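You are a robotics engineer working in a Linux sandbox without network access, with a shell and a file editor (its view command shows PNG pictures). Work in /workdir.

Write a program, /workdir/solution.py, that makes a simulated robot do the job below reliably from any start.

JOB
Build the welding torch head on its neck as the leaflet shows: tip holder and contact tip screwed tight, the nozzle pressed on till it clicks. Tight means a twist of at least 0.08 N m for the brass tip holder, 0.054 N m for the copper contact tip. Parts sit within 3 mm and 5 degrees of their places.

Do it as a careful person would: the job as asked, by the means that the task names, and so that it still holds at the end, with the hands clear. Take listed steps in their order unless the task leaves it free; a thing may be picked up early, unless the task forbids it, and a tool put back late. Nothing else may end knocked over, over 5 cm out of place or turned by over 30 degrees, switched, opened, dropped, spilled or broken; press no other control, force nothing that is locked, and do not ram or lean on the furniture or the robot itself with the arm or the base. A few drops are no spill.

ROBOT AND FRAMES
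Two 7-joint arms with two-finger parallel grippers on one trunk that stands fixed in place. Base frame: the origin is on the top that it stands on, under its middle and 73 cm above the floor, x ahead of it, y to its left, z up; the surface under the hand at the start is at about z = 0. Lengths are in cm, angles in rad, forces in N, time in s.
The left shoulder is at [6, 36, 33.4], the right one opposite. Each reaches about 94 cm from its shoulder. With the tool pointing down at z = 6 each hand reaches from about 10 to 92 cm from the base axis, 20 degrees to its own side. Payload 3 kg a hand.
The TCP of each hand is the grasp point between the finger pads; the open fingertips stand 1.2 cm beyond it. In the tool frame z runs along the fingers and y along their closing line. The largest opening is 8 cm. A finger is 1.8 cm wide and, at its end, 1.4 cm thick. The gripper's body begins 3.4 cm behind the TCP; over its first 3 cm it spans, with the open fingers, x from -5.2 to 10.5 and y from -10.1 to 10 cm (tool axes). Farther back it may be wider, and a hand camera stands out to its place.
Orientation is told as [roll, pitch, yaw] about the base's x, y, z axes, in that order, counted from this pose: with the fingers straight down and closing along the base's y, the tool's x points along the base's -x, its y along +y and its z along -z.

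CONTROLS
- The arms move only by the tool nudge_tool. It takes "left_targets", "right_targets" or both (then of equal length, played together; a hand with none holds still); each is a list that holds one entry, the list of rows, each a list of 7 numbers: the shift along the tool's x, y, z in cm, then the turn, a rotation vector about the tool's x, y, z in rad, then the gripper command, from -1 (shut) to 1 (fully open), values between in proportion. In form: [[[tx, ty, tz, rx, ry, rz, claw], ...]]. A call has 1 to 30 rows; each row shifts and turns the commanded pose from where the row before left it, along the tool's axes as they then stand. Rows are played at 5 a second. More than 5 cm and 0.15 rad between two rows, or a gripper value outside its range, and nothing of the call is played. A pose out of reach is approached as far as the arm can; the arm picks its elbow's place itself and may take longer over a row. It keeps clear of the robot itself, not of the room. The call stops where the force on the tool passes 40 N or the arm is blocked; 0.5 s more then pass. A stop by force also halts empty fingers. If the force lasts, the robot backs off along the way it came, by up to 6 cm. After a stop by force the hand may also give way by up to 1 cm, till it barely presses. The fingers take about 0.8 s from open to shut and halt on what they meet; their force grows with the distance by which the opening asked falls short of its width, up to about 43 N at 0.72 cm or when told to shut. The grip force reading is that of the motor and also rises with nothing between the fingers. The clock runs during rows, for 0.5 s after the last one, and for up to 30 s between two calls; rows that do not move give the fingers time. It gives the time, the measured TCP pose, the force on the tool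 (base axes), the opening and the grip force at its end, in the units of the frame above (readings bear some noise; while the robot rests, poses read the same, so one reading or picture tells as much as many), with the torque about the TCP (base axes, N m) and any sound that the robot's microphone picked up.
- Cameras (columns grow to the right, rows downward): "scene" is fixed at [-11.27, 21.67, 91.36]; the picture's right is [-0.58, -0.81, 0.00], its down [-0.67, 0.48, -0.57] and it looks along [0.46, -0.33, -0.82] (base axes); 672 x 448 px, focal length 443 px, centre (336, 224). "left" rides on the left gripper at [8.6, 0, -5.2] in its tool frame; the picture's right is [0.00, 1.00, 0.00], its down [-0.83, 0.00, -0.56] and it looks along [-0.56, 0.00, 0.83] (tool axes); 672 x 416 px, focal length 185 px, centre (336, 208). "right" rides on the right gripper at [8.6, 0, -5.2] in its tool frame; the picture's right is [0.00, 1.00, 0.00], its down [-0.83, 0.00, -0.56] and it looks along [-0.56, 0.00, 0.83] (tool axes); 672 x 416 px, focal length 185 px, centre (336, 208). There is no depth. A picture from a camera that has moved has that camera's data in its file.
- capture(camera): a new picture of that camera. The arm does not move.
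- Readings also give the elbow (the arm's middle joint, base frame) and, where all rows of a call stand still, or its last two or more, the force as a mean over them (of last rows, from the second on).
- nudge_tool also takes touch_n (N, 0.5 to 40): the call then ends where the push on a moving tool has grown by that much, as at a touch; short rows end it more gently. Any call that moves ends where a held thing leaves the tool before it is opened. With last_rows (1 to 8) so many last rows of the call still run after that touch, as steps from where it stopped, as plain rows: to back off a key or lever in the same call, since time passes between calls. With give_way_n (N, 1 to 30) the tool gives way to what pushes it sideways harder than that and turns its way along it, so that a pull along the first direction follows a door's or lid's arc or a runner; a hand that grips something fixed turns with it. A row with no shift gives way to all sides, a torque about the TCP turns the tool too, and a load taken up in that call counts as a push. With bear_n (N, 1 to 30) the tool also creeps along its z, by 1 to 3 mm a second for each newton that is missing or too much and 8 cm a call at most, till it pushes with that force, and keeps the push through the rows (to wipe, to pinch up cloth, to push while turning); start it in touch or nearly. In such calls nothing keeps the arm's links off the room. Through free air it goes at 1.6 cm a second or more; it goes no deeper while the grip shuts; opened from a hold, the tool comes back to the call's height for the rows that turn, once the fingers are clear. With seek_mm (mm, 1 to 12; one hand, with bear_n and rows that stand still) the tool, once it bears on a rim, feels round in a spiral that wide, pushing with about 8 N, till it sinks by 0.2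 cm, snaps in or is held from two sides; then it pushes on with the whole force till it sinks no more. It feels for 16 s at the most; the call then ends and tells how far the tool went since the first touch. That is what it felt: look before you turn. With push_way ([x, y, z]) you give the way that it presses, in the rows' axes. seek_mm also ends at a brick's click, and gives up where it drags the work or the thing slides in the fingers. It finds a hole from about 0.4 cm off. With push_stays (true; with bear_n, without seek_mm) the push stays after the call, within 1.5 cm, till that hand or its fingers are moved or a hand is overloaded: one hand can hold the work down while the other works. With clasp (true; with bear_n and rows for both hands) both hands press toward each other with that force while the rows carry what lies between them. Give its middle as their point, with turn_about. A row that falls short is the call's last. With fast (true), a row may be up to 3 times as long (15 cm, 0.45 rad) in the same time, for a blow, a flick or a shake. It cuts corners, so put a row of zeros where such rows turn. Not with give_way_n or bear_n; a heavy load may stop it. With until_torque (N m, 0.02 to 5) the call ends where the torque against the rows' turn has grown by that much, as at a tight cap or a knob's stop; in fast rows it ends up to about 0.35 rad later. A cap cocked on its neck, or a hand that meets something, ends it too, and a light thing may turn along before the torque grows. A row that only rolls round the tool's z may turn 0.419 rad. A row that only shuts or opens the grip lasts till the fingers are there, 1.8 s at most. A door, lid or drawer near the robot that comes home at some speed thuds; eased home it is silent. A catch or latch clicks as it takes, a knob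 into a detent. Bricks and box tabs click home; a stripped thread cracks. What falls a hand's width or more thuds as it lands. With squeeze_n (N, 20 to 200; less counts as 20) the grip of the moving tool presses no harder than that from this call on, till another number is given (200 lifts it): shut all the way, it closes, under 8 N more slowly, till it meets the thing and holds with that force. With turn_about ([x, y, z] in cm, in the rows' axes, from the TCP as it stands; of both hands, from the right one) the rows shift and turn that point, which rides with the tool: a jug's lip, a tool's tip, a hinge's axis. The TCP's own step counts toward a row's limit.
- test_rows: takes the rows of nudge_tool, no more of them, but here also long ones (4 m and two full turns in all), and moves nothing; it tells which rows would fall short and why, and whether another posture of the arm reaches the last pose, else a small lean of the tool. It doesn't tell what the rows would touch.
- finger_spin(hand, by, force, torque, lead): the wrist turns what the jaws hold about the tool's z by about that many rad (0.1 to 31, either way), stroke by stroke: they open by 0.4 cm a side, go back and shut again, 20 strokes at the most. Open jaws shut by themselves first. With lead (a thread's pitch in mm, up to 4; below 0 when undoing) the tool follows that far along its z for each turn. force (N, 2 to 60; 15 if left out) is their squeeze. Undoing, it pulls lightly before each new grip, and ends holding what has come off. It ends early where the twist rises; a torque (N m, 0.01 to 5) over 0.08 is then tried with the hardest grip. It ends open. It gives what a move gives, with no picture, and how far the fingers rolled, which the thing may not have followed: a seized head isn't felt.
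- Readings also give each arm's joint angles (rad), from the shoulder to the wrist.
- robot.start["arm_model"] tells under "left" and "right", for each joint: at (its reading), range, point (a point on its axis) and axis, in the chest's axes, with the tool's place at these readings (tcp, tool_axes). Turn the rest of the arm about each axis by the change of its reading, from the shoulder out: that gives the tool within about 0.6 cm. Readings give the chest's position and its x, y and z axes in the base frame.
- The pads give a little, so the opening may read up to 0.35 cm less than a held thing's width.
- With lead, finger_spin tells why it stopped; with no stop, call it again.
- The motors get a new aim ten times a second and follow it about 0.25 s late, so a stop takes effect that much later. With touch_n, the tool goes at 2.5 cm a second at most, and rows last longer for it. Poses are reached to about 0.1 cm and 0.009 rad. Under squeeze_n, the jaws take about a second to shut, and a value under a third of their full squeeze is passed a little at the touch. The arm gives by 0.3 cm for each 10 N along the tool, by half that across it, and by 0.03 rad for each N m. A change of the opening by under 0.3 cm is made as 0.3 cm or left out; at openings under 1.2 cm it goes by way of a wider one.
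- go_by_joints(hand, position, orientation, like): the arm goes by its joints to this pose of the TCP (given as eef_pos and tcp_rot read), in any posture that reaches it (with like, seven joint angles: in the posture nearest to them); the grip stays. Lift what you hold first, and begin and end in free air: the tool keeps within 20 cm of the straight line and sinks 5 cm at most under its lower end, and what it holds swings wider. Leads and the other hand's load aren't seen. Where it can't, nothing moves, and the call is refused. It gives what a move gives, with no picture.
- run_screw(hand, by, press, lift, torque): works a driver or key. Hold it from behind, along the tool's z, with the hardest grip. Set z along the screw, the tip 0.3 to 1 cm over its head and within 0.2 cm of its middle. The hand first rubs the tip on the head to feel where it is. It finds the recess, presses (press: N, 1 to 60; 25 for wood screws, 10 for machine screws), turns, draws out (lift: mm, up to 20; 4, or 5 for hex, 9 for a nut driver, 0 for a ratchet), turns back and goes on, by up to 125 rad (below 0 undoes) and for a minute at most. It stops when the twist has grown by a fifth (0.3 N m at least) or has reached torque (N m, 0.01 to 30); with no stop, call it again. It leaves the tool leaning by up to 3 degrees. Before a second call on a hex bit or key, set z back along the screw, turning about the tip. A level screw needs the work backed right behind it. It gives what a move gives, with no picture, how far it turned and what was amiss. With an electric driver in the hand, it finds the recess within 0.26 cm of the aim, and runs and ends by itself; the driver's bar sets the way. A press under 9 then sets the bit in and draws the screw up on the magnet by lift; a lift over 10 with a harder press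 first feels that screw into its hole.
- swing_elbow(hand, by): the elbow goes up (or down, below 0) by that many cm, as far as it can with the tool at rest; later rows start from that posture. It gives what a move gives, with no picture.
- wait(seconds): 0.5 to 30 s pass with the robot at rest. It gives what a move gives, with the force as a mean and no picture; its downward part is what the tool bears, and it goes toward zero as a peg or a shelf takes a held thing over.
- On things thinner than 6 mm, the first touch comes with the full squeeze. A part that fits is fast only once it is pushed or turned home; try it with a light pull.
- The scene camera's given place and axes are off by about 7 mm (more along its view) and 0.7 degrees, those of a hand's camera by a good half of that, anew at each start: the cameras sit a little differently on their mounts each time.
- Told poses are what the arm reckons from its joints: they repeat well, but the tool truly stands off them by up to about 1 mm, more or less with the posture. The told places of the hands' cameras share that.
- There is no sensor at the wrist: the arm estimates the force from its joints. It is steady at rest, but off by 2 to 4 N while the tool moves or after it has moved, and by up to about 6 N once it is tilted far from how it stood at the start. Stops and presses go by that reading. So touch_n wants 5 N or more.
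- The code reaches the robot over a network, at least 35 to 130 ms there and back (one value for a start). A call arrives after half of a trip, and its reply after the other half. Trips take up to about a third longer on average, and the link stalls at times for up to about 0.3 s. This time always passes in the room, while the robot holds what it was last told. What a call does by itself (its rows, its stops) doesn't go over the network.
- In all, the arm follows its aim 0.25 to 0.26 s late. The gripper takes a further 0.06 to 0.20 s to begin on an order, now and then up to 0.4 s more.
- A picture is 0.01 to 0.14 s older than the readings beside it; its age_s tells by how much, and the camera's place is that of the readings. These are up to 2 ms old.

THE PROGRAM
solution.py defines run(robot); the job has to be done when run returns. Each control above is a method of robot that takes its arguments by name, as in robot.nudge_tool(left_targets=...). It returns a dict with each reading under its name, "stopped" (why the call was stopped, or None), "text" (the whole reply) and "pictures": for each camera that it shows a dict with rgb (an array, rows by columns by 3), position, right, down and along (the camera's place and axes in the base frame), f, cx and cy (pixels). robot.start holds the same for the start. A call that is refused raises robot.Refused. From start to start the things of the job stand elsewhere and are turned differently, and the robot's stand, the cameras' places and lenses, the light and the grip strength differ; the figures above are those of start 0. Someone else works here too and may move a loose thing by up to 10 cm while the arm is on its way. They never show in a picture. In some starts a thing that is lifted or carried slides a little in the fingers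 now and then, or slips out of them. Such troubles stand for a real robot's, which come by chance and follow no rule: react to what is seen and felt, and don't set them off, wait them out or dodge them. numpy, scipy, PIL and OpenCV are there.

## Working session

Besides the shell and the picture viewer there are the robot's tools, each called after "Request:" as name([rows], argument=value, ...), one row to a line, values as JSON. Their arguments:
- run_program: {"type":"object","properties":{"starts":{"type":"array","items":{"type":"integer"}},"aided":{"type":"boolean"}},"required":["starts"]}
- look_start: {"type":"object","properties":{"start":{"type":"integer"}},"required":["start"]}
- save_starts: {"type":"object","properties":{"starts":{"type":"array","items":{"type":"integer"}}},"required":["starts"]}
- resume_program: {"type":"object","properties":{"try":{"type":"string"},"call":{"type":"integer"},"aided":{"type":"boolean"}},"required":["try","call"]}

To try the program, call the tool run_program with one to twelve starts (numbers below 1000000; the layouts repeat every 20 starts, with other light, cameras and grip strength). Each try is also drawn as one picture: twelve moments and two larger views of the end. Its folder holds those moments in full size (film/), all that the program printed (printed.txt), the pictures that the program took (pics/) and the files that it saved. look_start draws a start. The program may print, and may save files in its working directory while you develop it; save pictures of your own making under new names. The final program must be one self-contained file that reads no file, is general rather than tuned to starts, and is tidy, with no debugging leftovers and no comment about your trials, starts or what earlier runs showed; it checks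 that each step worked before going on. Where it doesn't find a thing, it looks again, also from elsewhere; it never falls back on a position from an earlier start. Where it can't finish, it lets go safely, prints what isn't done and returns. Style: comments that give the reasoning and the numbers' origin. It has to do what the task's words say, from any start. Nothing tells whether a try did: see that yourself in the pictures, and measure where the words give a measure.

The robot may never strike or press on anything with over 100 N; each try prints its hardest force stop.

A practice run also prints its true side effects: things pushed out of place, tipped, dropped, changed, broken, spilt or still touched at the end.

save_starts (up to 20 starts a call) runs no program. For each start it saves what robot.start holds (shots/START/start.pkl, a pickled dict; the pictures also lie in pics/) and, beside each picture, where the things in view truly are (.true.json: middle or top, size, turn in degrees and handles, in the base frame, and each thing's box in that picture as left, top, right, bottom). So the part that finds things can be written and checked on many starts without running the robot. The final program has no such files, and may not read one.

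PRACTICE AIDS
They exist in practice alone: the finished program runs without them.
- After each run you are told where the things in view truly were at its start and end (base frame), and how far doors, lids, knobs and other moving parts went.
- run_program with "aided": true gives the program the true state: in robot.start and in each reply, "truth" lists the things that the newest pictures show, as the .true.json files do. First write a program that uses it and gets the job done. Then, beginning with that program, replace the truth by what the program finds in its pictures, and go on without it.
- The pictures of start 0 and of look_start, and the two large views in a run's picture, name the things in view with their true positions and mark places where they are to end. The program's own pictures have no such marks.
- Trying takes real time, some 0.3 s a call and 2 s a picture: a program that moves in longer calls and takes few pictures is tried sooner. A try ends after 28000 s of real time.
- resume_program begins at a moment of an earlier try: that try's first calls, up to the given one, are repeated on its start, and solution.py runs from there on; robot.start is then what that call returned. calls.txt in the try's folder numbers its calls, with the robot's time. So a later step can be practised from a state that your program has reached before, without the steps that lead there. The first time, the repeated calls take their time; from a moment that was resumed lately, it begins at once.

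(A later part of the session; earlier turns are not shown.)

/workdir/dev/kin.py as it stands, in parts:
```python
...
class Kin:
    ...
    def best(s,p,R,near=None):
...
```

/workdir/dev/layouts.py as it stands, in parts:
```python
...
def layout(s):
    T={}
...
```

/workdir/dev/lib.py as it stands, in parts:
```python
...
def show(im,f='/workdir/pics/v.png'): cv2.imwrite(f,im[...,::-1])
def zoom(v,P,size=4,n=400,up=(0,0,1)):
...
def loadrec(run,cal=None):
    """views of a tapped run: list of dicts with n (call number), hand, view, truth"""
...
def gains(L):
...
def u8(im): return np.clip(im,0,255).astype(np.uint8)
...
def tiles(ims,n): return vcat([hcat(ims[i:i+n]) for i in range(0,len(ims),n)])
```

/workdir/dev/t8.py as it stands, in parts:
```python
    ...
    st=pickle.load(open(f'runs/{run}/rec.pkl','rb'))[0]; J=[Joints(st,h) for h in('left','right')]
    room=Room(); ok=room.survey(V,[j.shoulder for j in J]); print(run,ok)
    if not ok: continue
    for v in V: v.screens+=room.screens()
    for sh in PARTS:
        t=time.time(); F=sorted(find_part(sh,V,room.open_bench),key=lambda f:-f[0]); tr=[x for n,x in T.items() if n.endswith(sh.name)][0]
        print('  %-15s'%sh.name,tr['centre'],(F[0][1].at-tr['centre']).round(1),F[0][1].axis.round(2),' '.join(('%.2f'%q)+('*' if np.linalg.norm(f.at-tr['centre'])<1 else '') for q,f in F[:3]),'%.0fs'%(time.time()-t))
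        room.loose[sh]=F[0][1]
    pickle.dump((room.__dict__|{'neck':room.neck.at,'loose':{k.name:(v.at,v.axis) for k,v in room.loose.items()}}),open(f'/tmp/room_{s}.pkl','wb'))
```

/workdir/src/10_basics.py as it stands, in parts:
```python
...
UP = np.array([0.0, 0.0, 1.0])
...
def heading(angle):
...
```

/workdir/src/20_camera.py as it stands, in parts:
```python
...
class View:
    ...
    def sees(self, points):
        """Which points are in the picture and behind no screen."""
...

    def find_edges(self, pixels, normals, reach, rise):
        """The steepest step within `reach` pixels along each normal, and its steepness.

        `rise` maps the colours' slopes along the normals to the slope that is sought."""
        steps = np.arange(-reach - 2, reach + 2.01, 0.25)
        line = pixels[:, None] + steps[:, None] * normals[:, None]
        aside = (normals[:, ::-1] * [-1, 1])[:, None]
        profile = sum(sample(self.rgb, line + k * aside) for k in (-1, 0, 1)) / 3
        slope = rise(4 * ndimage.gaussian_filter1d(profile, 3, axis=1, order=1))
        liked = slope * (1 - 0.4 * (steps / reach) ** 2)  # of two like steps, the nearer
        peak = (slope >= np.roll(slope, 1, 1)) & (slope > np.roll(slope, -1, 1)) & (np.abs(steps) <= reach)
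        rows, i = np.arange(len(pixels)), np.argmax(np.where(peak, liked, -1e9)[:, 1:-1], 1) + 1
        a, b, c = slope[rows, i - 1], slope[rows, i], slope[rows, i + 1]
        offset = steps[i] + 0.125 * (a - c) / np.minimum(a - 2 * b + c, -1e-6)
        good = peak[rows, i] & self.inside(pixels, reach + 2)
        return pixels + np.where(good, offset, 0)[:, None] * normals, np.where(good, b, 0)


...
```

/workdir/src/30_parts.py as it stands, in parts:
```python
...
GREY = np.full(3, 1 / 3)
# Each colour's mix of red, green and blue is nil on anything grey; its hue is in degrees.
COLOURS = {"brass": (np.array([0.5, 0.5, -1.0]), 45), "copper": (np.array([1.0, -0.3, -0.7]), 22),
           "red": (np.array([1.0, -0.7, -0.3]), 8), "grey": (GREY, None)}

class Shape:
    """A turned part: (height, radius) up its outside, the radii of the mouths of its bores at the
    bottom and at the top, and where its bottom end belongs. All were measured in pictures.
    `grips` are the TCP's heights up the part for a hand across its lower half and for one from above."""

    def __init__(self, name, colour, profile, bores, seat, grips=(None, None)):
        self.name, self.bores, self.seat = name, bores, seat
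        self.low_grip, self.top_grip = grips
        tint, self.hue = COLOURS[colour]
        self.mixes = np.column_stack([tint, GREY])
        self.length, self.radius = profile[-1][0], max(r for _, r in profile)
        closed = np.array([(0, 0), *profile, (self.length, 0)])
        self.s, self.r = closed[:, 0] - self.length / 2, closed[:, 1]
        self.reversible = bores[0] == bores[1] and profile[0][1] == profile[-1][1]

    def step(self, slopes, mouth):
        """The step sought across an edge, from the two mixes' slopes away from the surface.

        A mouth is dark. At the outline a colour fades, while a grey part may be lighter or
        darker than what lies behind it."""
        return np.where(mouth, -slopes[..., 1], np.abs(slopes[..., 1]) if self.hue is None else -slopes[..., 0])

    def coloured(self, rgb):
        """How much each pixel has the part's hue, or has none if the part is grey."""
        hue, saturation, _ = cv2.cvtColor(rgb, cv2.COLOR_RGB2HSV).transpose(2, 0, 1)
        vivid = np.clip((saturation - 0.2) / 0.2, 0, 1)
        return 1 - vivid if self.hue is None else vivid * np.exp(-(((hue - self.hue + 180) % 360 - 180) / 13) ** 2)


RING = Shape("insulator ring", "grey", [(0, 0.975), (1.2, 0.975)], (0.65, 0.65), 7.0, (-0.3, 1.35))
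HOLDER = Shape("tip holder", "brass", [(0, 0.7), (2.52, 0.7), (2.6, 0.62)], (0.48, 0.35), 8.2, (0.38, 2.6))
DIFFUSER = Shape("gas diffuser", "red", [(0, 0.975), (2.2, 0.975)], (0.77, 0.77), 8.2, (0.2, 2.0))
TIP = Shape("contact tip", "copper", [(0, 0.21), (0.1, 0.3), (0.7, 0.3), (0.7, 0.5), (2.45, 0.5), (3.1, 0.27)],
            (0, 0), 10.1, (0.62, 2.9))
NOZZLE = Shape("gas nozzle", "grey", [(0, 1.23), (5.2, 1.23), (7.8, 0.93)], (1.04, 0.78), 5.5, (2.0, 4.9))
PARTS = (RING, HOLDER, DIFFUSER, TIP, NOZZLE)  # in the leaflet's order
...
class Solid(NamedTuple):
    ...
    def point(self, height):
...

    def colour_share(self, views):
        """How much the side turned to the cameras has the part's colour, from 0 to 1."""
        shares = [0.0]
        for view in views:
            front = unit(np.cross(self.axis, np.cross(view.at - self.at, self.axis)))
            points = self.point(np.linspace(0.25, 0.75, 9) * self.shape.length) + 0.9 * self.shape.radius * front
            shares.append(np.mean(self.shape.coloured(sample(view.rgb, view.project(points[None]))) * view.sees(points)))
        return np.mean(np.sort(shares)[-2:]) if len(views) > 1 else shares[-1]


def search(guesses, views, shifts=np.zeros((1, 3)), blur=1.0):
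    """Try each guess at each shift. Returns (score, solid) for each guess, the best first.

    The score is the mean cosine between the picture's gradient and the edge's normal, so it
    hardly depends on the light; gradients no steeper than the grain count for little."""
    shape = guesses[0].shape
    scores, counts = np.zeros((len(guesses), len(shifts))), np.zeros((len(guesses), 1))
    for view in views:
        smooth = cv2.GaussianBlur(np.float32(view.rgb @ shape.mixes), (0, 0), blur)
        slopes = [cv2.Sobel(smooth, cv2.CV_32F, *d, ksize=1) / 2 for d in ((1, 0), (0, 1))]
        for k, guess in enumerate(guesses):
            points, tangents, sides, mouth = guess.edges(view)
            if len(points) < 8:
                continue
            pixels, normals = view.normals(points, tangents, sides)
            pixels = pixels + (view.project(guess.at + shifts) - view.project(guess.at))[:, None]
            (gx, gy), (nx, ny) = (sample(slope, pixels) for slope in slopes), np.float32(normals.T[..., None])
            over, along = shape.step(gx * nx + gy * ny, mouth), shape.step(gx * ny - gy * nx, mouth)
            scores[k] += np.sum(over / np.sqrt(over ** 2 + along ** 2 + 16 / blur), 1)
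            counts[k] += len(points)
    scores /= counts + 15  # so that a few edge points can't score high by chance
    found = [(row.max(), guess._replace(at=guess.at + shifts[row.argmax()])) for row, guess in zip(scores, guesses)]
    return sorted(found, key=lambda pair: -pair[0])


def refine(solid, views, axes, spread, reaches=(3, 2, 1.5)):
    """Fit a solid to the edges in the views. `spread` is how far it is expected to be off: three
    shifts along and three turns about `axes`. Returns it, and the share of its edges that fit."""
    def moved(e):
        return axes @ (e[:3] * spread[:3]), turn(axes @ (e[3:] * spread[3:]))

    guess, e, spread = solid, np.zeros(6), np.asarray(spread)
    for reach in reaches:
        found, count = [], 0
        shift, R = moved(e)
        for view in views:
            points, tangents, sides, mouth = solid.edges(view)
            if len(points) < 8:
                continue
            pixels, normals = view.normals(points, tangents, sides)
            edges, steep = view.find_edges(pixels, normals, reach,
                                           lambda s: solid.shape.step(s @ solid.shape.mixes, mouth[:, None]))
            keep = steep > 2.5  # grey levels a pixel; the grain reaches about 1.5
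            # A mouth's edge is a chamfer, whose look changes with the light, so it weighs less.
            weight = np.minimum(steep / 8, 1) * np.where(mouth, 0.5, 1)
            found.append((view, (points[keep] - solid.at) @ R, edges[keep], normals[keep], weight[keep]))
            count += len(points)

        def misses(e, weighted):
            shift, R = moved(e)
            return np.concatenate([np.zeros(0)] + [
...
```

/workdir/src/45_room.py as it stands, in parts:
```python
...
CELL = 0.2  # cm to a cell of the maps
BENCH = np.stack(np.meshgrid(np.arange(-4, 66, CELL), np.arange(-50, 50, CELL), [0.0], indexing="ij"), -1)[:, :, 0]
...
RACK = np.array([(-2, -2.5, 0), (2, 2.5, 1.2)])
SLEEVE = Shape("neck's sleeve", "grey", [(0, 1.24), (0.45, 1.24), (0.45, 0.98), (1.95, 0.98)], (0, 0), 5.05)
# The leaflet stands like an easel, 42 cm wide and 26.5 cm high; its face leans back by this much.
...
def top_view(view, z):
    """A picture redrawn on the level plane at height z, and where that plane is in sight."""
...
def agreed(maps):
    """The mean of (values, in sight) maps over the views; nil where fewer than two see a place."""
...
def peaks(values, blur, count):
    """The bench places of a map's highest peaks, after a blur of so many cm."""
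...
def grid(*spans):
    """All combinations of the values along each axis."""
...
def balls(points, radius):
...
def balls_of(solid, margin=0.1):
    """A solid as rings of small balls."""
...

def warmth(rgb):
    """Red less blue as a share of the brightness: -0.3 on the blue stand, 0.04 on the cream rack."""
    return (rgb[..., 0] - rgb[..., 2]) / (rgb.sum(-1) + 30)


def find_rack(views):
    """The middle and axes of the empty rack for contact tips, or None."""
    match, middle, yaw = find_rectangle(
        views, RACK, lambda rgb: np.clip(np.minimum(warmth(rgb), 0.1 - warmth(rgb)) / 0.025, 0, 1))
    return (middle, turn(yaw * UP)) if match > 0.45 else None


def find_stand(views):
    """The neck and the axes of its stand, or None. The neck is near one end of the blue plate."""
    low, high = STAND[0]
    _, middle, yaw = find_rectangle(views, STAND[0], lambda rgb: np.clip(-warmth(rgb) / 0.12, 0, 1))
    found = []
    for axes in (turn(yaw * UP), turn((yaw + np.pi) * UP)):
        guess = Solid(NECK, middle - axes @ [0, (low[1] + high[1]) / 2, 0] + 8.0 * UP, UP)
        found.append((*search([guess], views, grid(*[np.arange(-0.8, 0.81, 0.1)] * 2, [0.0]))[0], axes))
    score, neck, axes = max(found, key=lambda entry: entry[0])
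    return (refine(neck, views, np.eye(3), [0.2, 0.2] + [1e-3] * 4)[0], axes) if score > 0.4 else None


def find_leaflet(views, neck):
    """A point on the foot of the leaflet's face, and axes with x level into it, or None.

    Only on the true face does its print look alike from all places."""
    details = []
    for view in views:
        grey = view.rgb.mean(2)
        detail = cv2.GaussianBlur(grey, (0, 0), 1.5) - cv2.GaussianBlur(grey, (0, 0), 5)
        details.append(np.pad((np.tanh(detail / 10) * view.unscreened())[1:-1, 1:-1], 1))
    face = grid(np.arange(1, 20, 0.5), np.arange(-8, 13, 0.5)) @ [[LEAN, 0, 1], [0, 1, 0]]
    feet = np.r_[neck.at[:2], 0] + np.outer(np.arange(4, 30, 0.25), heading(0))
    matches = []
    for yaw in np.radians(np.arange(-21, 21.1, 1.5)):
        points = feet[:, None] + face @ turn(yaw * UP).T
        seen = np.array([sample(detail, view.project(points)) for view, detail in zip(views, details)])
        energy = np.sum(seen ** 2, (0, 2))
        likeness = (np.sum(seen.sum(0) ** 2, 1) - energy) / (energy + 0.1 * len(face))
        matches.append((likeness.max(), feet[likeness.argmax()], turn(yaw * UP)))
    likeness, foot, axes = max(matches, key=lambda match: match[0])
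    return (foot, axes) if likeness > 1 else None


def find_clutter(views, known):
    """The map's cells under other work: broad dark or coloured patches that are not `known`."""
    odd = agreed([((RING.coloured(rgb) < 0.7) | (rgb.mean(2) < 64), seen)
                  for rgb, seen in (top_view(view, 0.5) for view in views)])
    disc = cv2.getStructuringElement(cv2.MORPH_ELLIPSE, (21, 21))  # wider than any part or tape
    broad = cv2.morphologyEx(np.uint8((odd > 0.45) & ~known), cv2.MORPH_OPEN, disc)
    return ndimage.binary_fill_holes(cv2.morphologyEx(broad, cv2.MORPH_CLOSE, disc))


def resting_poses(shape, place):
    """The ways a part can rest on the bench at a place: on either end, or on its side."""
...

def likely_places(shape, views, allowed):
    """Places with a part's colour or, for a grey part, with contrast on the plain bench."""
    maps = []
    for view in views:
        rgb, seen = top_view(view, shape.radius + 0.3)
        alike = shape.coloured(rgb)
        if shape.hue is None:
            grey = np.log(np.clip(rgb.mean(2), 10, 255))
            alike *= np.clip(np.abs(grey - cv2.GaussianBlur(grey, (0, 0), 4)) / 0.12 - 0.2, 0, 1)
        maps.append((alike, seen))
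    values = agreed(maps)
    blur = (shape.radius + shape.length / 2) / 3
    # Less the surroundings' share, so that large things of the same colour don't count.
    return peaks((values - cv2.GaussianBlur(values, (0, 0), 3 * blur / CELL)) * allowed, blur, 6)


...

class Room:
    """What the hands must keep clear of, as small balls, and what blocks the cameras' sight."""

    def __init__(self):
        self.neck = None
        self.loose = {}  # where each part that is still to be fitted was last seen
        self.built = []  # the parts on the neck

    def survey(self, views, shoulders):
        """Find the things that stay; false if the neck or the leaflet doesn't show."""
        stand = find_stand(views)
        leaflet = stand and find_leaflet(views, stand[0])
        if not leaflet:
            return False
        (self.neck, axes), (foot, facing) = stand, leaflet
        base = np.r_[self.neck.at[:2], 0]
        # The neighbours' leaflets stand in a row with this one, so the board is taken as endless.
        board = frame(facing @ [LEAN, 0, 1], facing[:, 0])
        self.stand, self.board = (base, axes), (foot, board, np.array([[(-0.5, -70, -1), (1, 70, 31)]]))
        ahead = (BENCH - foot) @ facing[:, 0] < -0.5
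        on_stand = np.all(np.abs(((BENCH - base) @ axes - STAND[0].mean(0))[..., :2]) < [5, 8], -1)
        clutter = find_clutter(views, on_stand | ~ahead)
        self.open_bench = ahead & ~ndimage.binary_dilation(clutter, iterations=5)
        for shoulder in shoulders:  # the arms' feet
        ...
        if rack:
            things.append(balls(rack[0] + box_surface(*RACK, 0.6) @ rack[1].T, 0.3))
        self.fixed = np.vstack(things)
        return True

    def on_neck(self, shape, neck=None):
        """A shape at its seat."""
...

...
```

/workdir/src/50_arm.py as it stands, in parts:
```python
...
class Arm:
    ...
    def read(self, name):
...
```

View /workdir/pics/v.png

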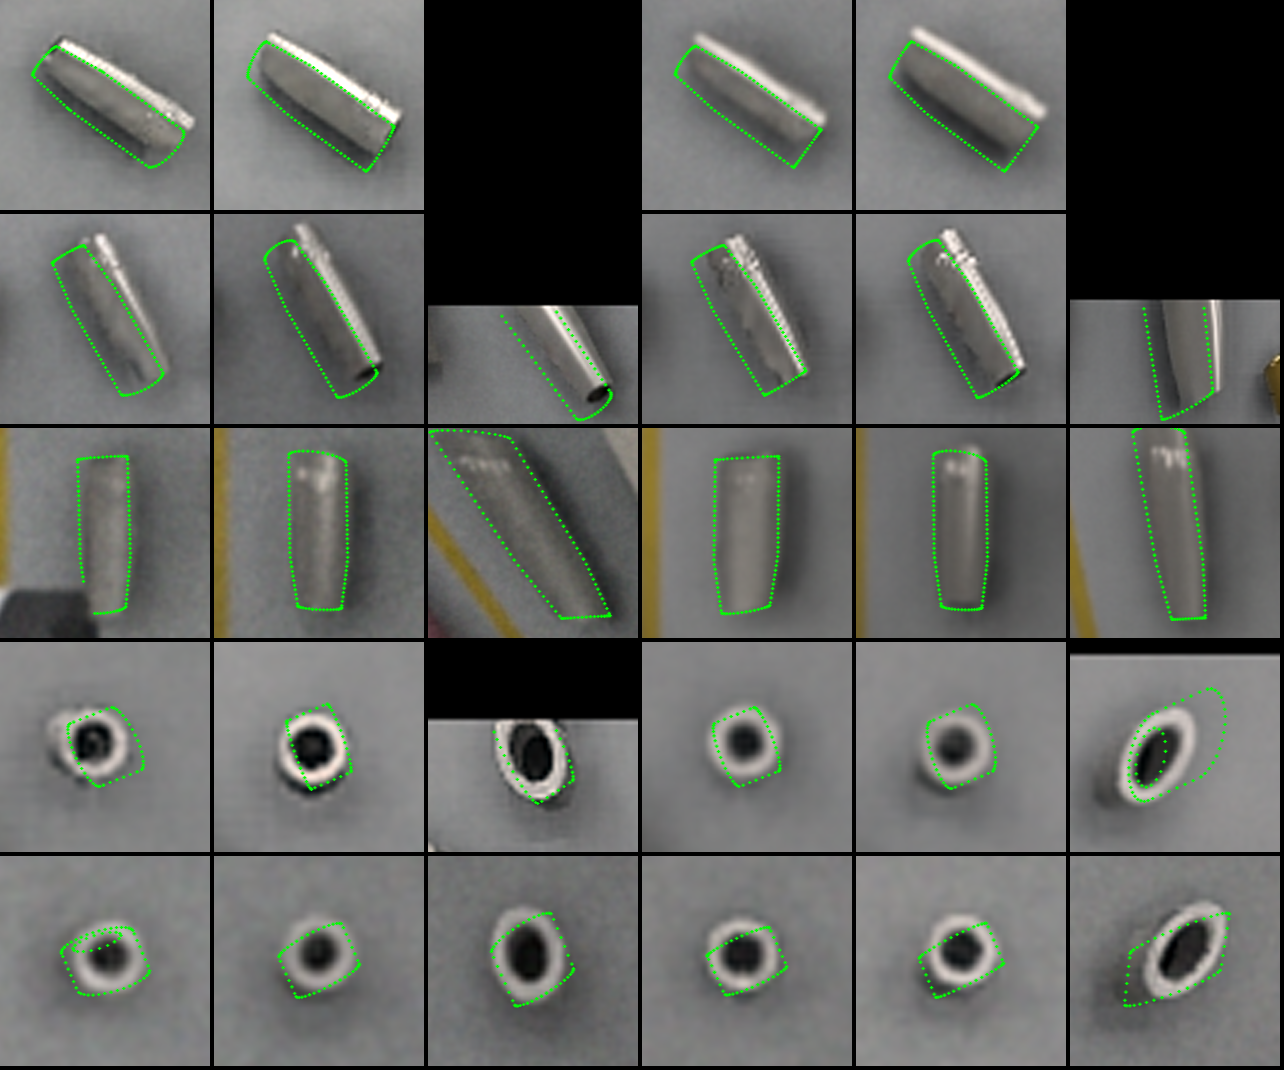

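```bash
cd /workdir; cat > dev/t10.py <<'E'
exec(open('/workdir/dev/lib.py').read())
sys.path.insert(0,'dev'); from layouts import layout
ims=[]
for run in ('024_start66','024_start72','024_start60','024_start77','024_start75','024_start62','023_start43','023_start45','023_start49','023_start50','023_start52','023_start59'):
    L,E=loadrec(run); gains(L); V=[L[i]['view'] for i in ((2,3,7,8) if run[:3]=='024' else (2,3,6,7))]
    T=layout(int(run[-2:])%20)
    for name,idx,size in (('gas nozzle',1,11),('gas nozzle',3,11),('insulator ring',3,6)):
        P=np.array(T[name]['centre']); z=zoom(V[idx],P,size,105,up=(1,0,0)); w=warmth(z)
        ims.append(np.vstack([u8(z),u8(np.dstack([128+(w-np.median(w))*2500]*3))]))
show(tiles(ims,12))
E
python dev/t10.py
```

```text
(no output)
```

View /workdir/pics/v.png

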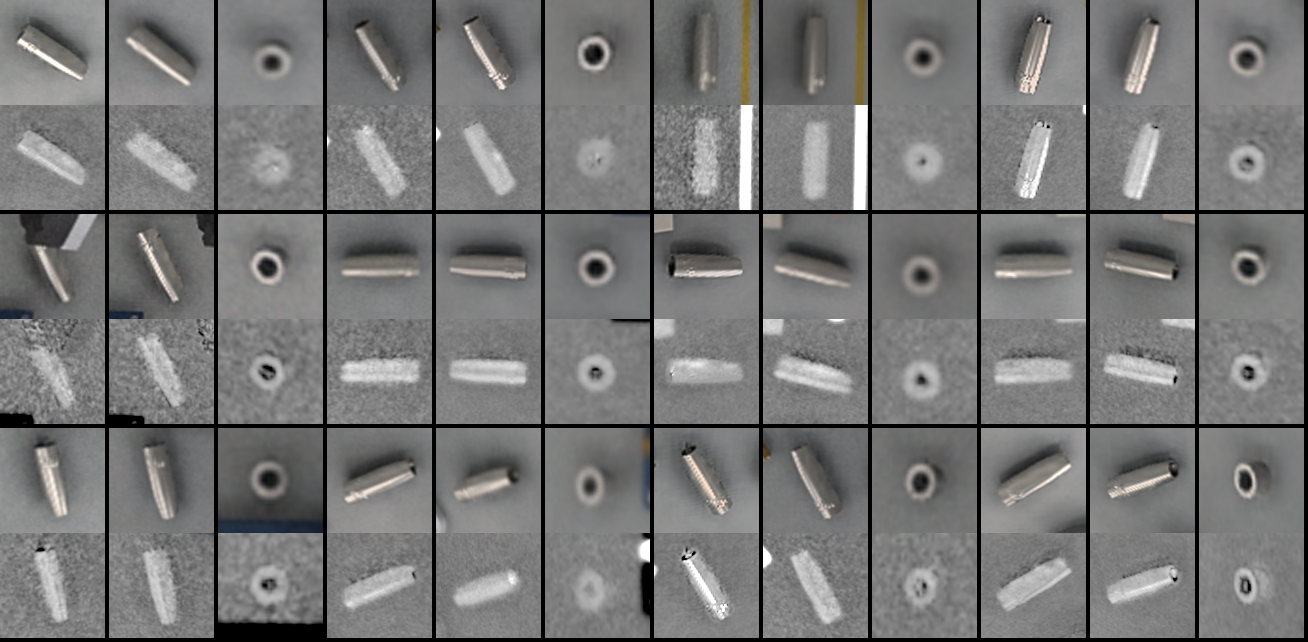

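```bash
cd /workdir; python - <<'E'
s=open('src/20_camera.py').read()
s=s.replace('''    def find_edges(self, pixels, normals, reach, rise):
        """The steepest step within `reach` pixels along each normal, and its steepness.

        `rise` maps the colours' slopes along the normals to the slope that is sought."""''','''    def find_edges(self, pixels, normals, reach, channels, rise):
        """The steepest step within `reach` pixels along each normal, and its steepness.

        `channels` maps colours to the values that matter, `rise` their slopes to the one sought."""''')
s=s.replace("gaussian_filter1d(profile, 3,","gaussian_filter1d(channels(profile), 3,")
s=s.replace('''            edges, steep = view.find_edges(
                pixels, normals, reach, lambda s: np.where(pad[:, None], s.mean(2), np.abs(s.mean(2))))''','''            edges, steep = view.find_edges(pixels, normals, reach, lambda rgb: rgb.mean(2),
                                           lambda slope: np.where(pad[:, None], slope, np.abs(slope)))''')
open('src/20_camera.py','w').write(s)
s=open('src/30_parts.py').read()
a=s.index('GREY = '); b=s.index('class Shape')
s=s[:a]+'''def warmth(rgb):
    """Red less blue as a share of the brightness. Shadows and highlights don't change it: it is
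    -0.3 on the blue stand, nil on the bench, and 0.02 to 0.04 on nickel and on cream plastic."""
    return (rgb[..., 0] - rgb[..., 2]) / (rgb.sum(-1) + 30)


class Finish(NamedTuple):
    """A vivid finish has a hue in degrees, and a mix of red, green and blue that is nil on grey.
    A pale one shows by its warmth, and by steps of brightness as far as these can be trusted."""
    hue: float = None
    mix: tuple = None
    trust: float = 0.0

    def channels(self, rgb):
        """How much of the finish there is, scaled like a grey level, and the grey level."""
        tint = rgb @ self.mix if self.mix else 1500 * np.clip(warmth(rgb), -0.015, 0.04)
        return np.float32(np.stack([tint, rgb.mean(-1)], -1))

    def step(self, slopes, mouth):
        """The step sought across an edge, from the channels' slopes away from the surface: the
        finish fades at the outline, and a bore's mouth is dark."""
        return np.where(mouth, -slopes[..., 1], self.trust * np.abs(slopes[..., 1]) - slopes[..., 0])

    def shows(self, rgb):
        """How much each pixel looks like this finish, from 0 to 1."""
        hue, saturation, _ = cv2.cvtColor(rgb, cv2.COLOR_RGB2HSV).transpose(2, 0, 1)
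        vivid = np.clip((saturation - 0.2) / 0.2, 0, 1)
        if self.mix:
            return vivid * np.exp(-(((hue - self.hue + 180) % 360 - 180) / 13) ** 2)
        return (1 - vivid) * np.clip(warmth(rgb) / 0.02, -0.5, 1)


BRASS, COPPER, RED = Finish(45, (0.5, 0.5, -1)), Finish(22, (1, -0.3, -0.7)), Finish(8, (1, -0.7, -0.3))
CREAM, NICKEL = Finish(trust=0.5), Finish(trust=0.1)  # nickel's highlights are not its outline


'''+s[b:]
a=s.index('    def step(self, slopes, mouth):\n        """The step sought across an edge, from the two'); b=s.index('RING = ')
s=s[:a].rstrip()+'\n\n\n'+s[b:]
s=s.replace("name, colour, profile","name, finish, profile").replace("self.name, self.bores, self.seat = name, bores, seat","self.name, self.finish, self.bores, self.seat = name, finish, bores, seat")
s=s.replace('''        tint, self.hue = COLOURS[colour]
        self.mixes = np.column_stack([tint, GREY])
''','')
s=s.replace('ring", "grey"','ring", CREAM').replace('nozzle", "grey"','nozzle", NICKEL').replace('"brass"','BRASS').replace('"copper"','COPPER').replace('"red"','RED')
a=s.index('    def colour_share'); b=s.index('def search')
s=s[:a].rstrip()+'\n\n\n'+s[b:]
s=s.replace("    shape = guesses[0].shape\n","    finish = guesses[0].shape.finish\n").replace("np.float32(view.rgb @ shape.mixes)","finish.channels(view.rgb)").replace("shape.step(gx * nx + gy * ny, mouth), shape.step(","finish.step(gx * nx + gy * ny, mouth), finish.step(")
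s=s.replace('''reach,
                                           lambda s: solid.shape.step(s @ solid.shape.mixes, mouth[:, None]))''','''reach, finish.channels,
                                           lambda slopes: finish.step(slopes, mouth[:, None]))''')
s=s.replace("    guess, e, spread = solid, np.zeros(6), np.asarray(spread)\n","    guess, finish, e, spread = solid, solid.shape.finish, np.zeros(6), np.asarray(spread)\n")
open('src/30_parts.py','w').write(s)
s=open('src/45_room.py').read()
s=s.replace('sleeve", "grey"','sleeve", None')
a=s.index('def warmth'); b=s.index('def find_rack'); s=s[:a]+s[b:]
s=s.replace('''    odd = agreed([((RING.coloured(rgb) < 0.7) | (rgb.mean(2) < 64), seen)
''','''    odd = agreed([((np.ptp(rgb, axis=2) > 0.26 * rgb.max(2)) | (rgb.mean(2) < 64), seen)
''')
s=s.replace("cv2.MORPH_CLOSE, disc))","cv2.MORPH_CLOSE, disc, iterations=2))")
a=s.index('def likely_places'); b=s.index('class Room')
s=s[:a]+'''def standing_out(solid, values):
    """How much higher a map is along a part than a little way outside it."""
    shape = solid.shape
    axis = BENCH[0, 0] - solid.point(np.linspace(0.2, 0.8, 7) * shape.length)
    rim = np.array([heading(angle) for angle in np.arange(12) * np.pi / 6]) * (shape.radius + 1.1)
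    ends = BENCH[0, 0] - solid.point([0.2, shape.length - 0.2])
    inside = np.mean(ndimage.map_coordinates(values, -axis.T[:2] / CELL, order=1))
    outside = np.median(ndimage.map_coordinates(values, (rim - ends[:, None]).reshape(-1, 3).T[:2] / CELL, order=1))
    return np.clip(inside - max(outside, 0), 0, 1)


def find_part(shape, views, allowed):
    """Where a part may lie, as (score, solid): at the patches of its finish, the pose whose
    outline fits best. The true part scores 0.6 to 0.9."""
    values = agreed([(shape.finish.shows(rgb), seen)
                     for rgb, seen in (top_view(view, shape.radius + 0.3) for view in views)])
    blur, found = (shape.radius + shape.length / 2) / 3, []
    # Less the surroundings' share, so that large things of the same finish don't count.
    for place in peaks((values - cv2.GaussianBlur(values, (0, 0), 3 * blur / CELL)) * allowed, blur, 5):
        seeing = sorted((view for view in views if view.sees(place + UP)),
                        key=lambda view: np.linalg.norm(view.at - place))
        span = np.linspace(-1, 1, 13) * (0.15 * shape.length + 0.4)
        ranked = search(resting_poses(shape, place), seeing[:3], grid(span, span, [0.0, 0.7]), blur=1.5)
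        fitted = [refine(solid, seeing, np.eye(3), [0.3, 0.3, 0.2, 0.1, 0.1, 0.15])[0] for _, solid in ranked[:4]]
        score, solid = search(fitted, seeing)[0]
        if sum(view.sees(solid.point([0, shape.length]) + 0.5 * UP).all() for view in seeing) >= 2:
            found.append((score * (0.5 + 0.5 * standing_out(solid, values)), solid))
    return found


'''+s[b:]
s=s.replace('''            things.append(balls(rack[0]''','''            self.open_bench &= np.any(np.abs((BENCH - rack[0]) @ rack[1]) > RACK[1] + 0.3, -1)
            things.append(balls(rack[0]''')
open('src/45_room.py','w').write(s)
s=open('dev/t8.py').read()
s=s.replace("room=Room(); ok=","room=Room(); import types; ok=").replace("    if not ok: continue","    if not ok: continue")
open('dev/t8.py','w').write(s)
E
sed -i 's/likeness > 1 else/likeness > 0.9 else/' src/45_room.py
python dev/t8.py 024_start{75,60,72} 023_start{45,49} > /tmp/a.txt & python dev/t8.py 024_start{66,62,77} 023_start52; wait; cat /tmp/a.txt
```

```text
024_start66 True
  insulator ring  [18.1, -2.2, 0.6] [  4.9 -41.4   0.6] [ 0.05 -0.04  1.  ] 0.66 0.65 0.56 4s
  tip holder      [24.9, 7.8, 0.7] [-0.3 -0.   0.1] [ 0.32  0.94 -0.13] 0.81* 0.57 0.46 6s
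  gas diffuser    [27.9, -10.0, 1.1] [-0.3 -0.1  0.4] [ 0.05 -0.03  1.  ] 0.79* 0.31 4s
  contact tip     [24.3, 2.1, 0.5] [-0.3  0.  -0. ] [-0.75 -0.66 -0.02] 0.82* 0.44 0.28 6s
  gas nozzle      [14.2, 7.3, 1.2] [-0.2 -0.2  0.1] [-0.59 -0.81 -0.04] 0.84* 0.27 0.26 6s
024_start62 True
  insulator ring  [30.5, 1.2, 0.6] [-6.7  3.7  1.2] [0.99 0.09 0.13] 0.59 0.53 0.45* 4s
  tip holder      [41.3, 8.7, 0.7] [ 0.  -0.1  0. ] [0.99 0.14 0.06] 0.81* 0.36 0.35 5s
  gas diffuser    [42.2, -4.6, 1.1] [ 0.  -0.1  0.1] [0.01 0.03 1.  ] 0.79* 0.36 2s
  contact tip     [36.4, 4.9, 0.5] [-0.  -0.  -0.1] [-0.84  0.53  0.15] 0.81* 0.47 0.37 3s
  gas nozzle      [23.5, 2.0, 1.2] [ 0.1 -0.   0.1] [ 0.01  1.   -0.  ] 0.85* 0.29 0.27 7s
024_start77 True
  insulator ring  [22.0, 6.4, 0.6] [  6.  -39.9   0.2] [ 0.02  0.97 -0.25] 0.77 0.74 0.73 4s
  tip holder      [27.8, 24.8, 0.7] [-0.1  0.   0. ] [ 1.   -0.03 -0.09] 0.81* 0.62 0.55 5s
  gas diffuser    [43.9, -1.4, 1.1] [-0.2  0.1  0. ] [-0.02  0.01  1.  ] 0.83* 0.33 2s
  contact tip     [27.5, 8.9, 0.5] [-0.2 -0.   0.1] [-0.5   0.86 -0.09] 0.84* 0.45 0.43 4s
  gas nozzle      [16.0, -8.3, 1.2] [-0.3  0.1  0. ] [-0.95  0.27  0.13] 0.82* 0.28 0.26 7s
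023_start52 True
  insulator ring  [37.2, 12.8, 0.6] [ -0.5 -56.2   0.6] [-0.02 -0.13  0.99] 0.67 0.60 0.55 3s
  tip holder      [23.7, 6.5, 0.7] [-0.1  0.1 -0.1] [-0.78 -0.63  0.  ] 0.82* 0.47 0.42 4s
  gas diffuser    [32.3, -10.4, 1.1] [-0.   0.   0.1] [-0.    0.02  1.  ] 0.72* 0.38 1s
  contact tip     [35.4, -3.2, 1.2] [-0.1  0.   0. ] [ 0.96  0.29 -0.01] 0.78* 0.45 0.36 2s
  gas nozzle      [20.9, 0.0, 1.2] [ 0.  -0.1  0. ] [0.88 0.47 0.03] 0.82* 0.29 0.26 5s
024_start75 True
  insulator ring  [23.2, 10.5, 0.6] [  4.7 -59.    0.1] [ 1.   -0.02 -0.07] 0.72 0.65 0.59 4s
  tip holder      [25.4, -8.3, 0.7] [ 0.1  0.1 -0.1] [-0.29 -0.95 -0.05] 0.81* 0.47 0.31 7s
  gas diffuser    [41.9, 8.8, 1.1] [0.1 0.1 0. ] [-0.03 -0.02  1.  ] 0.86* 0.37 0.24 3s
  contact tip     [20.4, -9.1, 0.5] [-0.   0.1  0. ] [-0.6  -0.8  -0.06] 0.82* 0.46 0.43 4s
  gas nozzle      [45.2, -13.7, 1.2] [ 0.3 -0.  -0.1] [-0.87 -0.49 -0.03] 0.70* 0.30 0.26 8s
024_start60 True
  insulator ring  [27.8, 2.9, 0.6] [ -2.7 -26.    1.2] [-0.97  0.25  0.  ] 0.65 0.49 0.43* 5s
  tip holder      [34.9, -13.9, 0.7] [-0.   0.1  0. ] [-0.32 -0.94 -0.11] 0.77* 0.36 0.33 6s
  gas diffuser    [12.9, -3.3, 1.1] [-0.1 -0.1  0.2] [0.1  0.03 0.99] 0.81* 0.30 2s
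  contact tip     [39.4, -22.5, 0.5] [-0.   0.   0.1] [ 0.96  0.27 -0.01] 0.77* 0.47 0.37 3s
  gas nozzle      [28.4, -23.5, 1.2] [-0.  -0.1 -0.2] [ 1.   -0.03  0.01] 0.80* 0.37 0.22 5s
024_start72 True
  insulator ring  [37.2, 12.8, 0.6] [-0.1 -0.   0. ] [-0.05 -0.04  1.  ] 0.75* 0.70 0.66 4s
  tip holder      [23.7, 6.5, 0.7] [-0.2  0.   0.2] [0.77 0.63 0.02] 0.82* 0.58 0.41 5s
  gas diffuser    [32.3, -10.4, 1.1] [-0.1 -0.   0.1] [-0.02  0.02  1.  ] 0.84* 0.35 2s
  contact tip     [35.4, -3.2, 1.2] [-11.9   9.8  -0.3] [ 0.81  0.59 -0.01] 0.43 0.30 4s
  gas nozzle      [20.9, 0.0, 1.2] [-0.2 -0.1  0.1] [0.88 0.47 0.02] 0.83* 0.27 0.24 7s
023_start45 True
  insulator ring  [18.1, 2.1, 0.6] [ 10.  -30.6   0.1] [-0.11  0.95 -0.29] 0.72 0.69 0.61 3s
  tip holder      [24.6, 20.3, 0.7] [ 0.  0. -0.] [-0.48  0.88  0.01] 0.83* 0.66 0.58 4s
  gas diffuser    [31.3, 34.5, 1.1] [-0.   0.1  0. ] [ 0.04 -0.06  1.  ] 0.88* 0.36 2s
  contact tip     [29.6, 16.7, 0.5] [0. 0. 0.] [-0.99  0.11  0.09] 0.79* 0.48 0.47 3s
  gas nozzle      [18.6, 10.3, 1.2] [ 0.1  0.1 -0.1] [ 0.01 -1.   -0.  ] 0.84* 0.31 0.20 5s
023_start49 True
  insulator ring  [37.8, -5.6, 0.6] [-18.1   4.9   0.5] [ 0.01  1.   -0.01] 0.71 0.60 0.57 3s
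  tip holder      [35.6, -15.8, 0.7] [ 0.  -0.1  0.2] [ 0.97  0.2  -0.14] 0.73* 0.45 0.44 3s
  gas diffuser    [30.3, -15.3, 1.1] [ 0.  -0.1  0. ] [0.05 0.06 1.  ] 0.79* 0.39 1s
  contact tip     [27.7, -11.1, 0.9] [-0.  0.  0.] [-0.97  0.08 -0.22] 0.78* 0.44 0.34 2s
  gas nozzle      [22.6, 0.0, 1.2] [-0.  -0.  -0.1] [-0.98 -0.21  0.01] 0.78* 0.37 0.29 5s
```

```bash
cd /workdir; python - <<'E'
s=open('src/30_parts.py').read()
s=s.replace("        return (1 - vivid) * np.clip(warmth(rgb) / 0.02, -0.5, 1)","        # The blurred edge of a vivid thing looks pale and warm, too.\n        return (1 - ndimage.maximum_filter(vivid, 5)) * np.clip(warmth(rgb) / 0.02, -0.5, 1)")
open('src/30_parts.py','w').write(s)
s=open('src/45_room.py').read()
a=s.index('def standing_out'); b=s.index('def find_part')
s=s[:a]+'''def cells_at(values, points):
    return ndimage.map_coordinates(np.float32(values), (points - BENCH[0, 0]).reshape(-1, 3).T[:2] / CELL, order=1)


def standing_out(solid, values):
    """How much higher a map is on a part than a little way outside it."""
    inside = solid.at + 0.8 * (balls_of(solid)[:, :3] - solid.at)
    rim = np.array([heading(angle) for angle in np.arange(12) * np.pi / 6]) * (solid.shape.radius + 1.1)
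    outside = solid.point([0.2, solid.shape.length - 0.2])[:, None] + rim
    return np.clip(cells_at(values, inside).mean() - max(np.percentile(cells_at(values, outside), 70), 0), 0, 1)


'''+s[b:]
s=s.replace("binary_dilation(clutter, iterations=5)","binary_dilation(clutter, np.ones((3, 3)), 12)")
s=s.replace('''        if sum(view.sees(solid.point([0, shape.length]) + 0.5 * UP).all() for view in seeing) >= 2:
            found.append((score * (0.5 + 0.5 * standing_out(solid, values)), solid))
''','''        found.append((score * (0.4 + 0.6 * standing_out(solid, values)), solid))
''')
s=s.replace('''    def on_neck(self''','''    def locate(self, shapes, views):
        """Look for loose parts; the ones most easily told go first, and then claim their places."""
        allowed = self.open_bench.copy()
        for shape in (DIFFUSER, HOLDER, TIP, NOZZLE, RING):
            if shape in shapes:
                found = [(score - 0.15 * sum(np.linalg.norm(solid.at - at) < 1.5 for at in self.doubted[shape]), solid)
                         for score, solid in find_part(shape, views, allowed)]
                self.found=found
                score, solid = max(found, key=lambda pair: pair[0], default=(0, None))
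                if score > 0.45:
                    self.loose[shape] = solid
            if shape in self.loose:
                spine = self.loose[shape].point(np.linspace(0, shape.length, 9))
                allowed &= np.linalg.norm((BENCH[:, :, None] - spine)[..., :2], axis=-1).min(2) > shape.radius + 0.3

    def on_neck(self''')
s=s.replace('''        self.built = []  # the parts on the neck
''','''        self.built = []  # the parts on the neck
        self.doubted = {shape: [] for shape in PARTS}  # places where a closer look didn't show it
''')
open('src/45_room.py','w').write(s)
s=open('dev/t8.py').read()
s=s.replace("for sh in PARTS:","for sh in (DIFFUSER,HOLDER,TIP,NOZZLE,RING):").replace("F=sorted(find_part(sh,V,room.open_bench),key","room.locate([sh],V); F=sorted(room.found,key").replace("        room.loose[sh]=F[0][1]\n","").replace("room.__dict__|{","room.__dict__|{'found':0,'doubted':0,")
open('dev/t8.py','w').write(s)
E
python dev/t8.py 024_start{75,60,72} 023_start{45,49} > /tmp/a.txt & python dev/t8.py 024_start{66,62,77} 023_start52; wait; cat /tmp/a.txt
```

```text
024_start66 True
  gas diffuser    [27.9, -10.0, 1.1] [-0.3 -0.1  0.4] [ 0.05 -0.03  1.  ] 0.82* 0.25 3s
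  tip holder      [24.9, 7.8, 0.7] [-0.3 -0.   0.1] [ 0.32  0.94 -0.13] 0.76* 0.51 0.36 5s
  contact tip     [24.3, 2.1, 0.5] [-0.3  0.  -0. ] [-0.75 -0.66 -0.02] 0.73* 3s
  gas nozzle      [14.2, 7.3, 1.2] [-0.2 -0.2  0.1] [-0.59 -0.81 -0.04] 0.80* 0.45 0.22 6s
  insulator ring  [18.1, -2.2, 0.6] [-0.2 -0.1  0.3] [0.06 0.   1.  ] 0.68* 0.28 0.27 4s
024_start62 True
  gas diffuser    [42.2, -4.6, 1.1] [ 0.  -0.1  0.1] [0.01 0.03 1.  ] 0.84* 0.28 2s
  tip holder      [41.3, 8.7, 0.7] [ 0.  -0.1  0. ] [0.99 0.14 0.06] 0.75* 0.28 0.25 6s
  contact tip     [36.4, 4.9, 0.5] [-0.  -0.  -0.1] [-0.84  0.53  0.15] 0.72* 2s
  gas nozzle      [23.5, 2.0, 1.2] [ 0.1 -0.   0.1] [ 0.01  1.   -0.  ] 0.85* 0.31 0.25 7s
  insulator ring  [30.5, 1.2, 0.6] [ 0.1 -0.1  0.2] [-0.01  0.06  1.  ] 0.76* 0.47 0.32 4s
024_start77 True
  gas diffuser    [43.9, -1.4, 1.1] [-0.2  0.1  0. ] [-0.02  0.01  1.  ] 0.88* 0.26 2s
  tip holder      [27.8, 24.8, 0.7] [-0.1  0.   0. ] [ 1.   -0.03 -0.09] 0.76* 0.55 0.44 6s
  contact tip     [27.5, 8.9, 0.5] [-0.2 -0.   0.1] [-0.5   0.86 -0.09] 0.76* 2s
  gas nozzle      [16.0, -8.3, 1.2] [-0.3  0.1  0. ] [-0.95  0.27  0.13] 0.80* 0.48 0.29 7s
  insulator ring  [22.0, 6.4, 0.6] [-0.2  0.1  0.4] [ 0.13 -0.11  0.99] 0.63* 0.59 0.58 4s
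023_start52 True
  gas diffuser    [32.3, -10.4, 1.1] [-0.   0.   0.1] [-0.    0.02  1.  ] 0.83* 0.31 2s
  tip holder      [23.7, 6.5, 0.7] [-0.1  0.1 -0.1] [-0.78 -0.63  0.  ] 0.77* 0.40 0.28 4s
  contact tip     [35.4, -3.2, 1.2] [-0.1  0.   0. ] [ 0.96  0.29 -0.01] 0.68* 2s
  gas nozzle      [20.9, 0.0, 1.2] [ 0.  -0.1  0. ] [0.88 0.47 0.03] 0.80* 0.18 0.08 6s
  insulator ring  [37.2, 12.8, 0.6] [-0. -0. -0.] [-0.06 -0.    1.  ] 0.66* 0.20 0.17 3s
024_start75 True
  gas diffuser    [41.9, 8.8, 1.1] [0.1 0.1 0. ] [-0.03 -0.02  1.  ] 0.86* 0.29 3s
  tip holder      [25.4, -8.3, 0.7] [ 0.1  0.1 -0.1] [-0.29 -0.95 -0.05] 0.77* 0.35 0.28 6s
  contact tip     [20.4, -9.1, 0.5] [-0.   0.1  0. ] [-0.6  -0.8  -0.06] 0.72* 2s
  gas nozzle      [45.2, -13.7, 1.2] [ 0.3 -0.  -0.1] [-0.87 -0.49 -0.03] 0.63* 0.25 0.21 8s
  insulator ring  [23.2, 10.5, 0.6] [ 0.1  0.  -0.1] [0.06 0.02 1.  ] 0.71* 0.45 0.35 4s
024_start60 True
  gas diffuser    [12.9, -3.3, 1.1] [-0.1 -0.1  0.2] [0.1  0.03 0.99] 0.79* 0.25 2s
  tip holder      [34.9, -13.9, 0.7] [-0.   0.1  0. ] [-0.32 -0.94 -0.11] 0.73* 0.28 0.25 5s
  contact tip     [39.4, -22.5, 0.5] [-0.   0.   0.1] [ 0.96  0.27 -0.01] 0.66* 2s
  gas nozzle      [28.4, -23.5, 1.2] [-0.  -0.1 -0.2] [ 1.   -0.03  0.01] 0.71* 0.23 0.23 7s
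  insulator ring  [27.8, 2.9, 0.6] [-0.1  0.   0.1] [-0.    0.01  1.  ] 0.75* 0.38 0.33 5s
024_start72 True
  gas diffuser    [32.3, -10.4, 1.1] [-0.1 -0.   0.1] [-0.02  0.02  1.  ] 0.83* 0.28 2s
  tip holder      [23.7, 6.5, 0.7] [-0.2  0.   0.2] [0.77 0.63 0.02] 0.78* 0.49 0.34 5s
  contact tip     [35.4, -3.2, 1.2] [-0.5 -0.1  0.1] [ 0.95  0.32 -0.04] 0.66* 2s
  gas nozzle      [20.9, 0.0, 1.2] [-0.2 -0.1  0.1] [0.88 0.47 0.02] 0.81* 0.23 0.19 6s
  insulator ring  [37.2, 12.8, 0.6] [-0.1 -0.   0. ] [-0.05 -0.04  1.  ] 0.65* 0.52 0.24 4s
023_start45 True
  gas diffuser    [31.3, 34.5, 1.1] [-0.   0.1  0. ] [ 0.04 -0.06  1.  ] 0.86* 0.28 2s
  tip holder      [24.6, 20.3, 0.7] [ 0.  0. -0.] [-0.48  0.88  0.01] 0.79* 0.58 0.45 4s
  contact tip     [29.6, 16.7, 0.5] [0. 0. 0.] [-0.99  0.11  0.09] 0.70* 2s
  gas nozzle      [18.6, 10.3, 1.2] [ 0.1  0.1 -0.1] [ 0.01 -1.   -0.  ] 0.84* 0.16 0.12 5s
  insulator ring  [18.1, 2.1, 0.6] [ 0.1 -0.   0.1] [0.07 0.01 1.  ] 0.82* 0.23 0.22 3s
023_start49 True
  gas diffuser    [30.3, -15.3, 1.1] [ 0.  -0.1  0. ] [0.05 0.06 1.  ] 0.81* 0.32 1s
  tip holder      [35.6, -15.8, 0.7] [ 0.  -0.1  0.2] [ 0.97  0.2  -0.14] 0.66* 0.39 0.32 3s
  contact tip     [27.7, -11.1, 0.9] [-0.  0.  0.] [-0.97  0.08 -0.22] 0.69* 1s
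  gas nozzle      [22.6, 0.0, 1.2] [-0.  -0.  -0.1] [-0.98 -0.21  0.01] 0.73* 0.25 0.07 6s
  insulator ring  [37.8, -5.6, 0.6] [ 0.1 -0.   0.3] [-0.01  0.06  1.  ] 0.73* 0.27 0.27 3s
```

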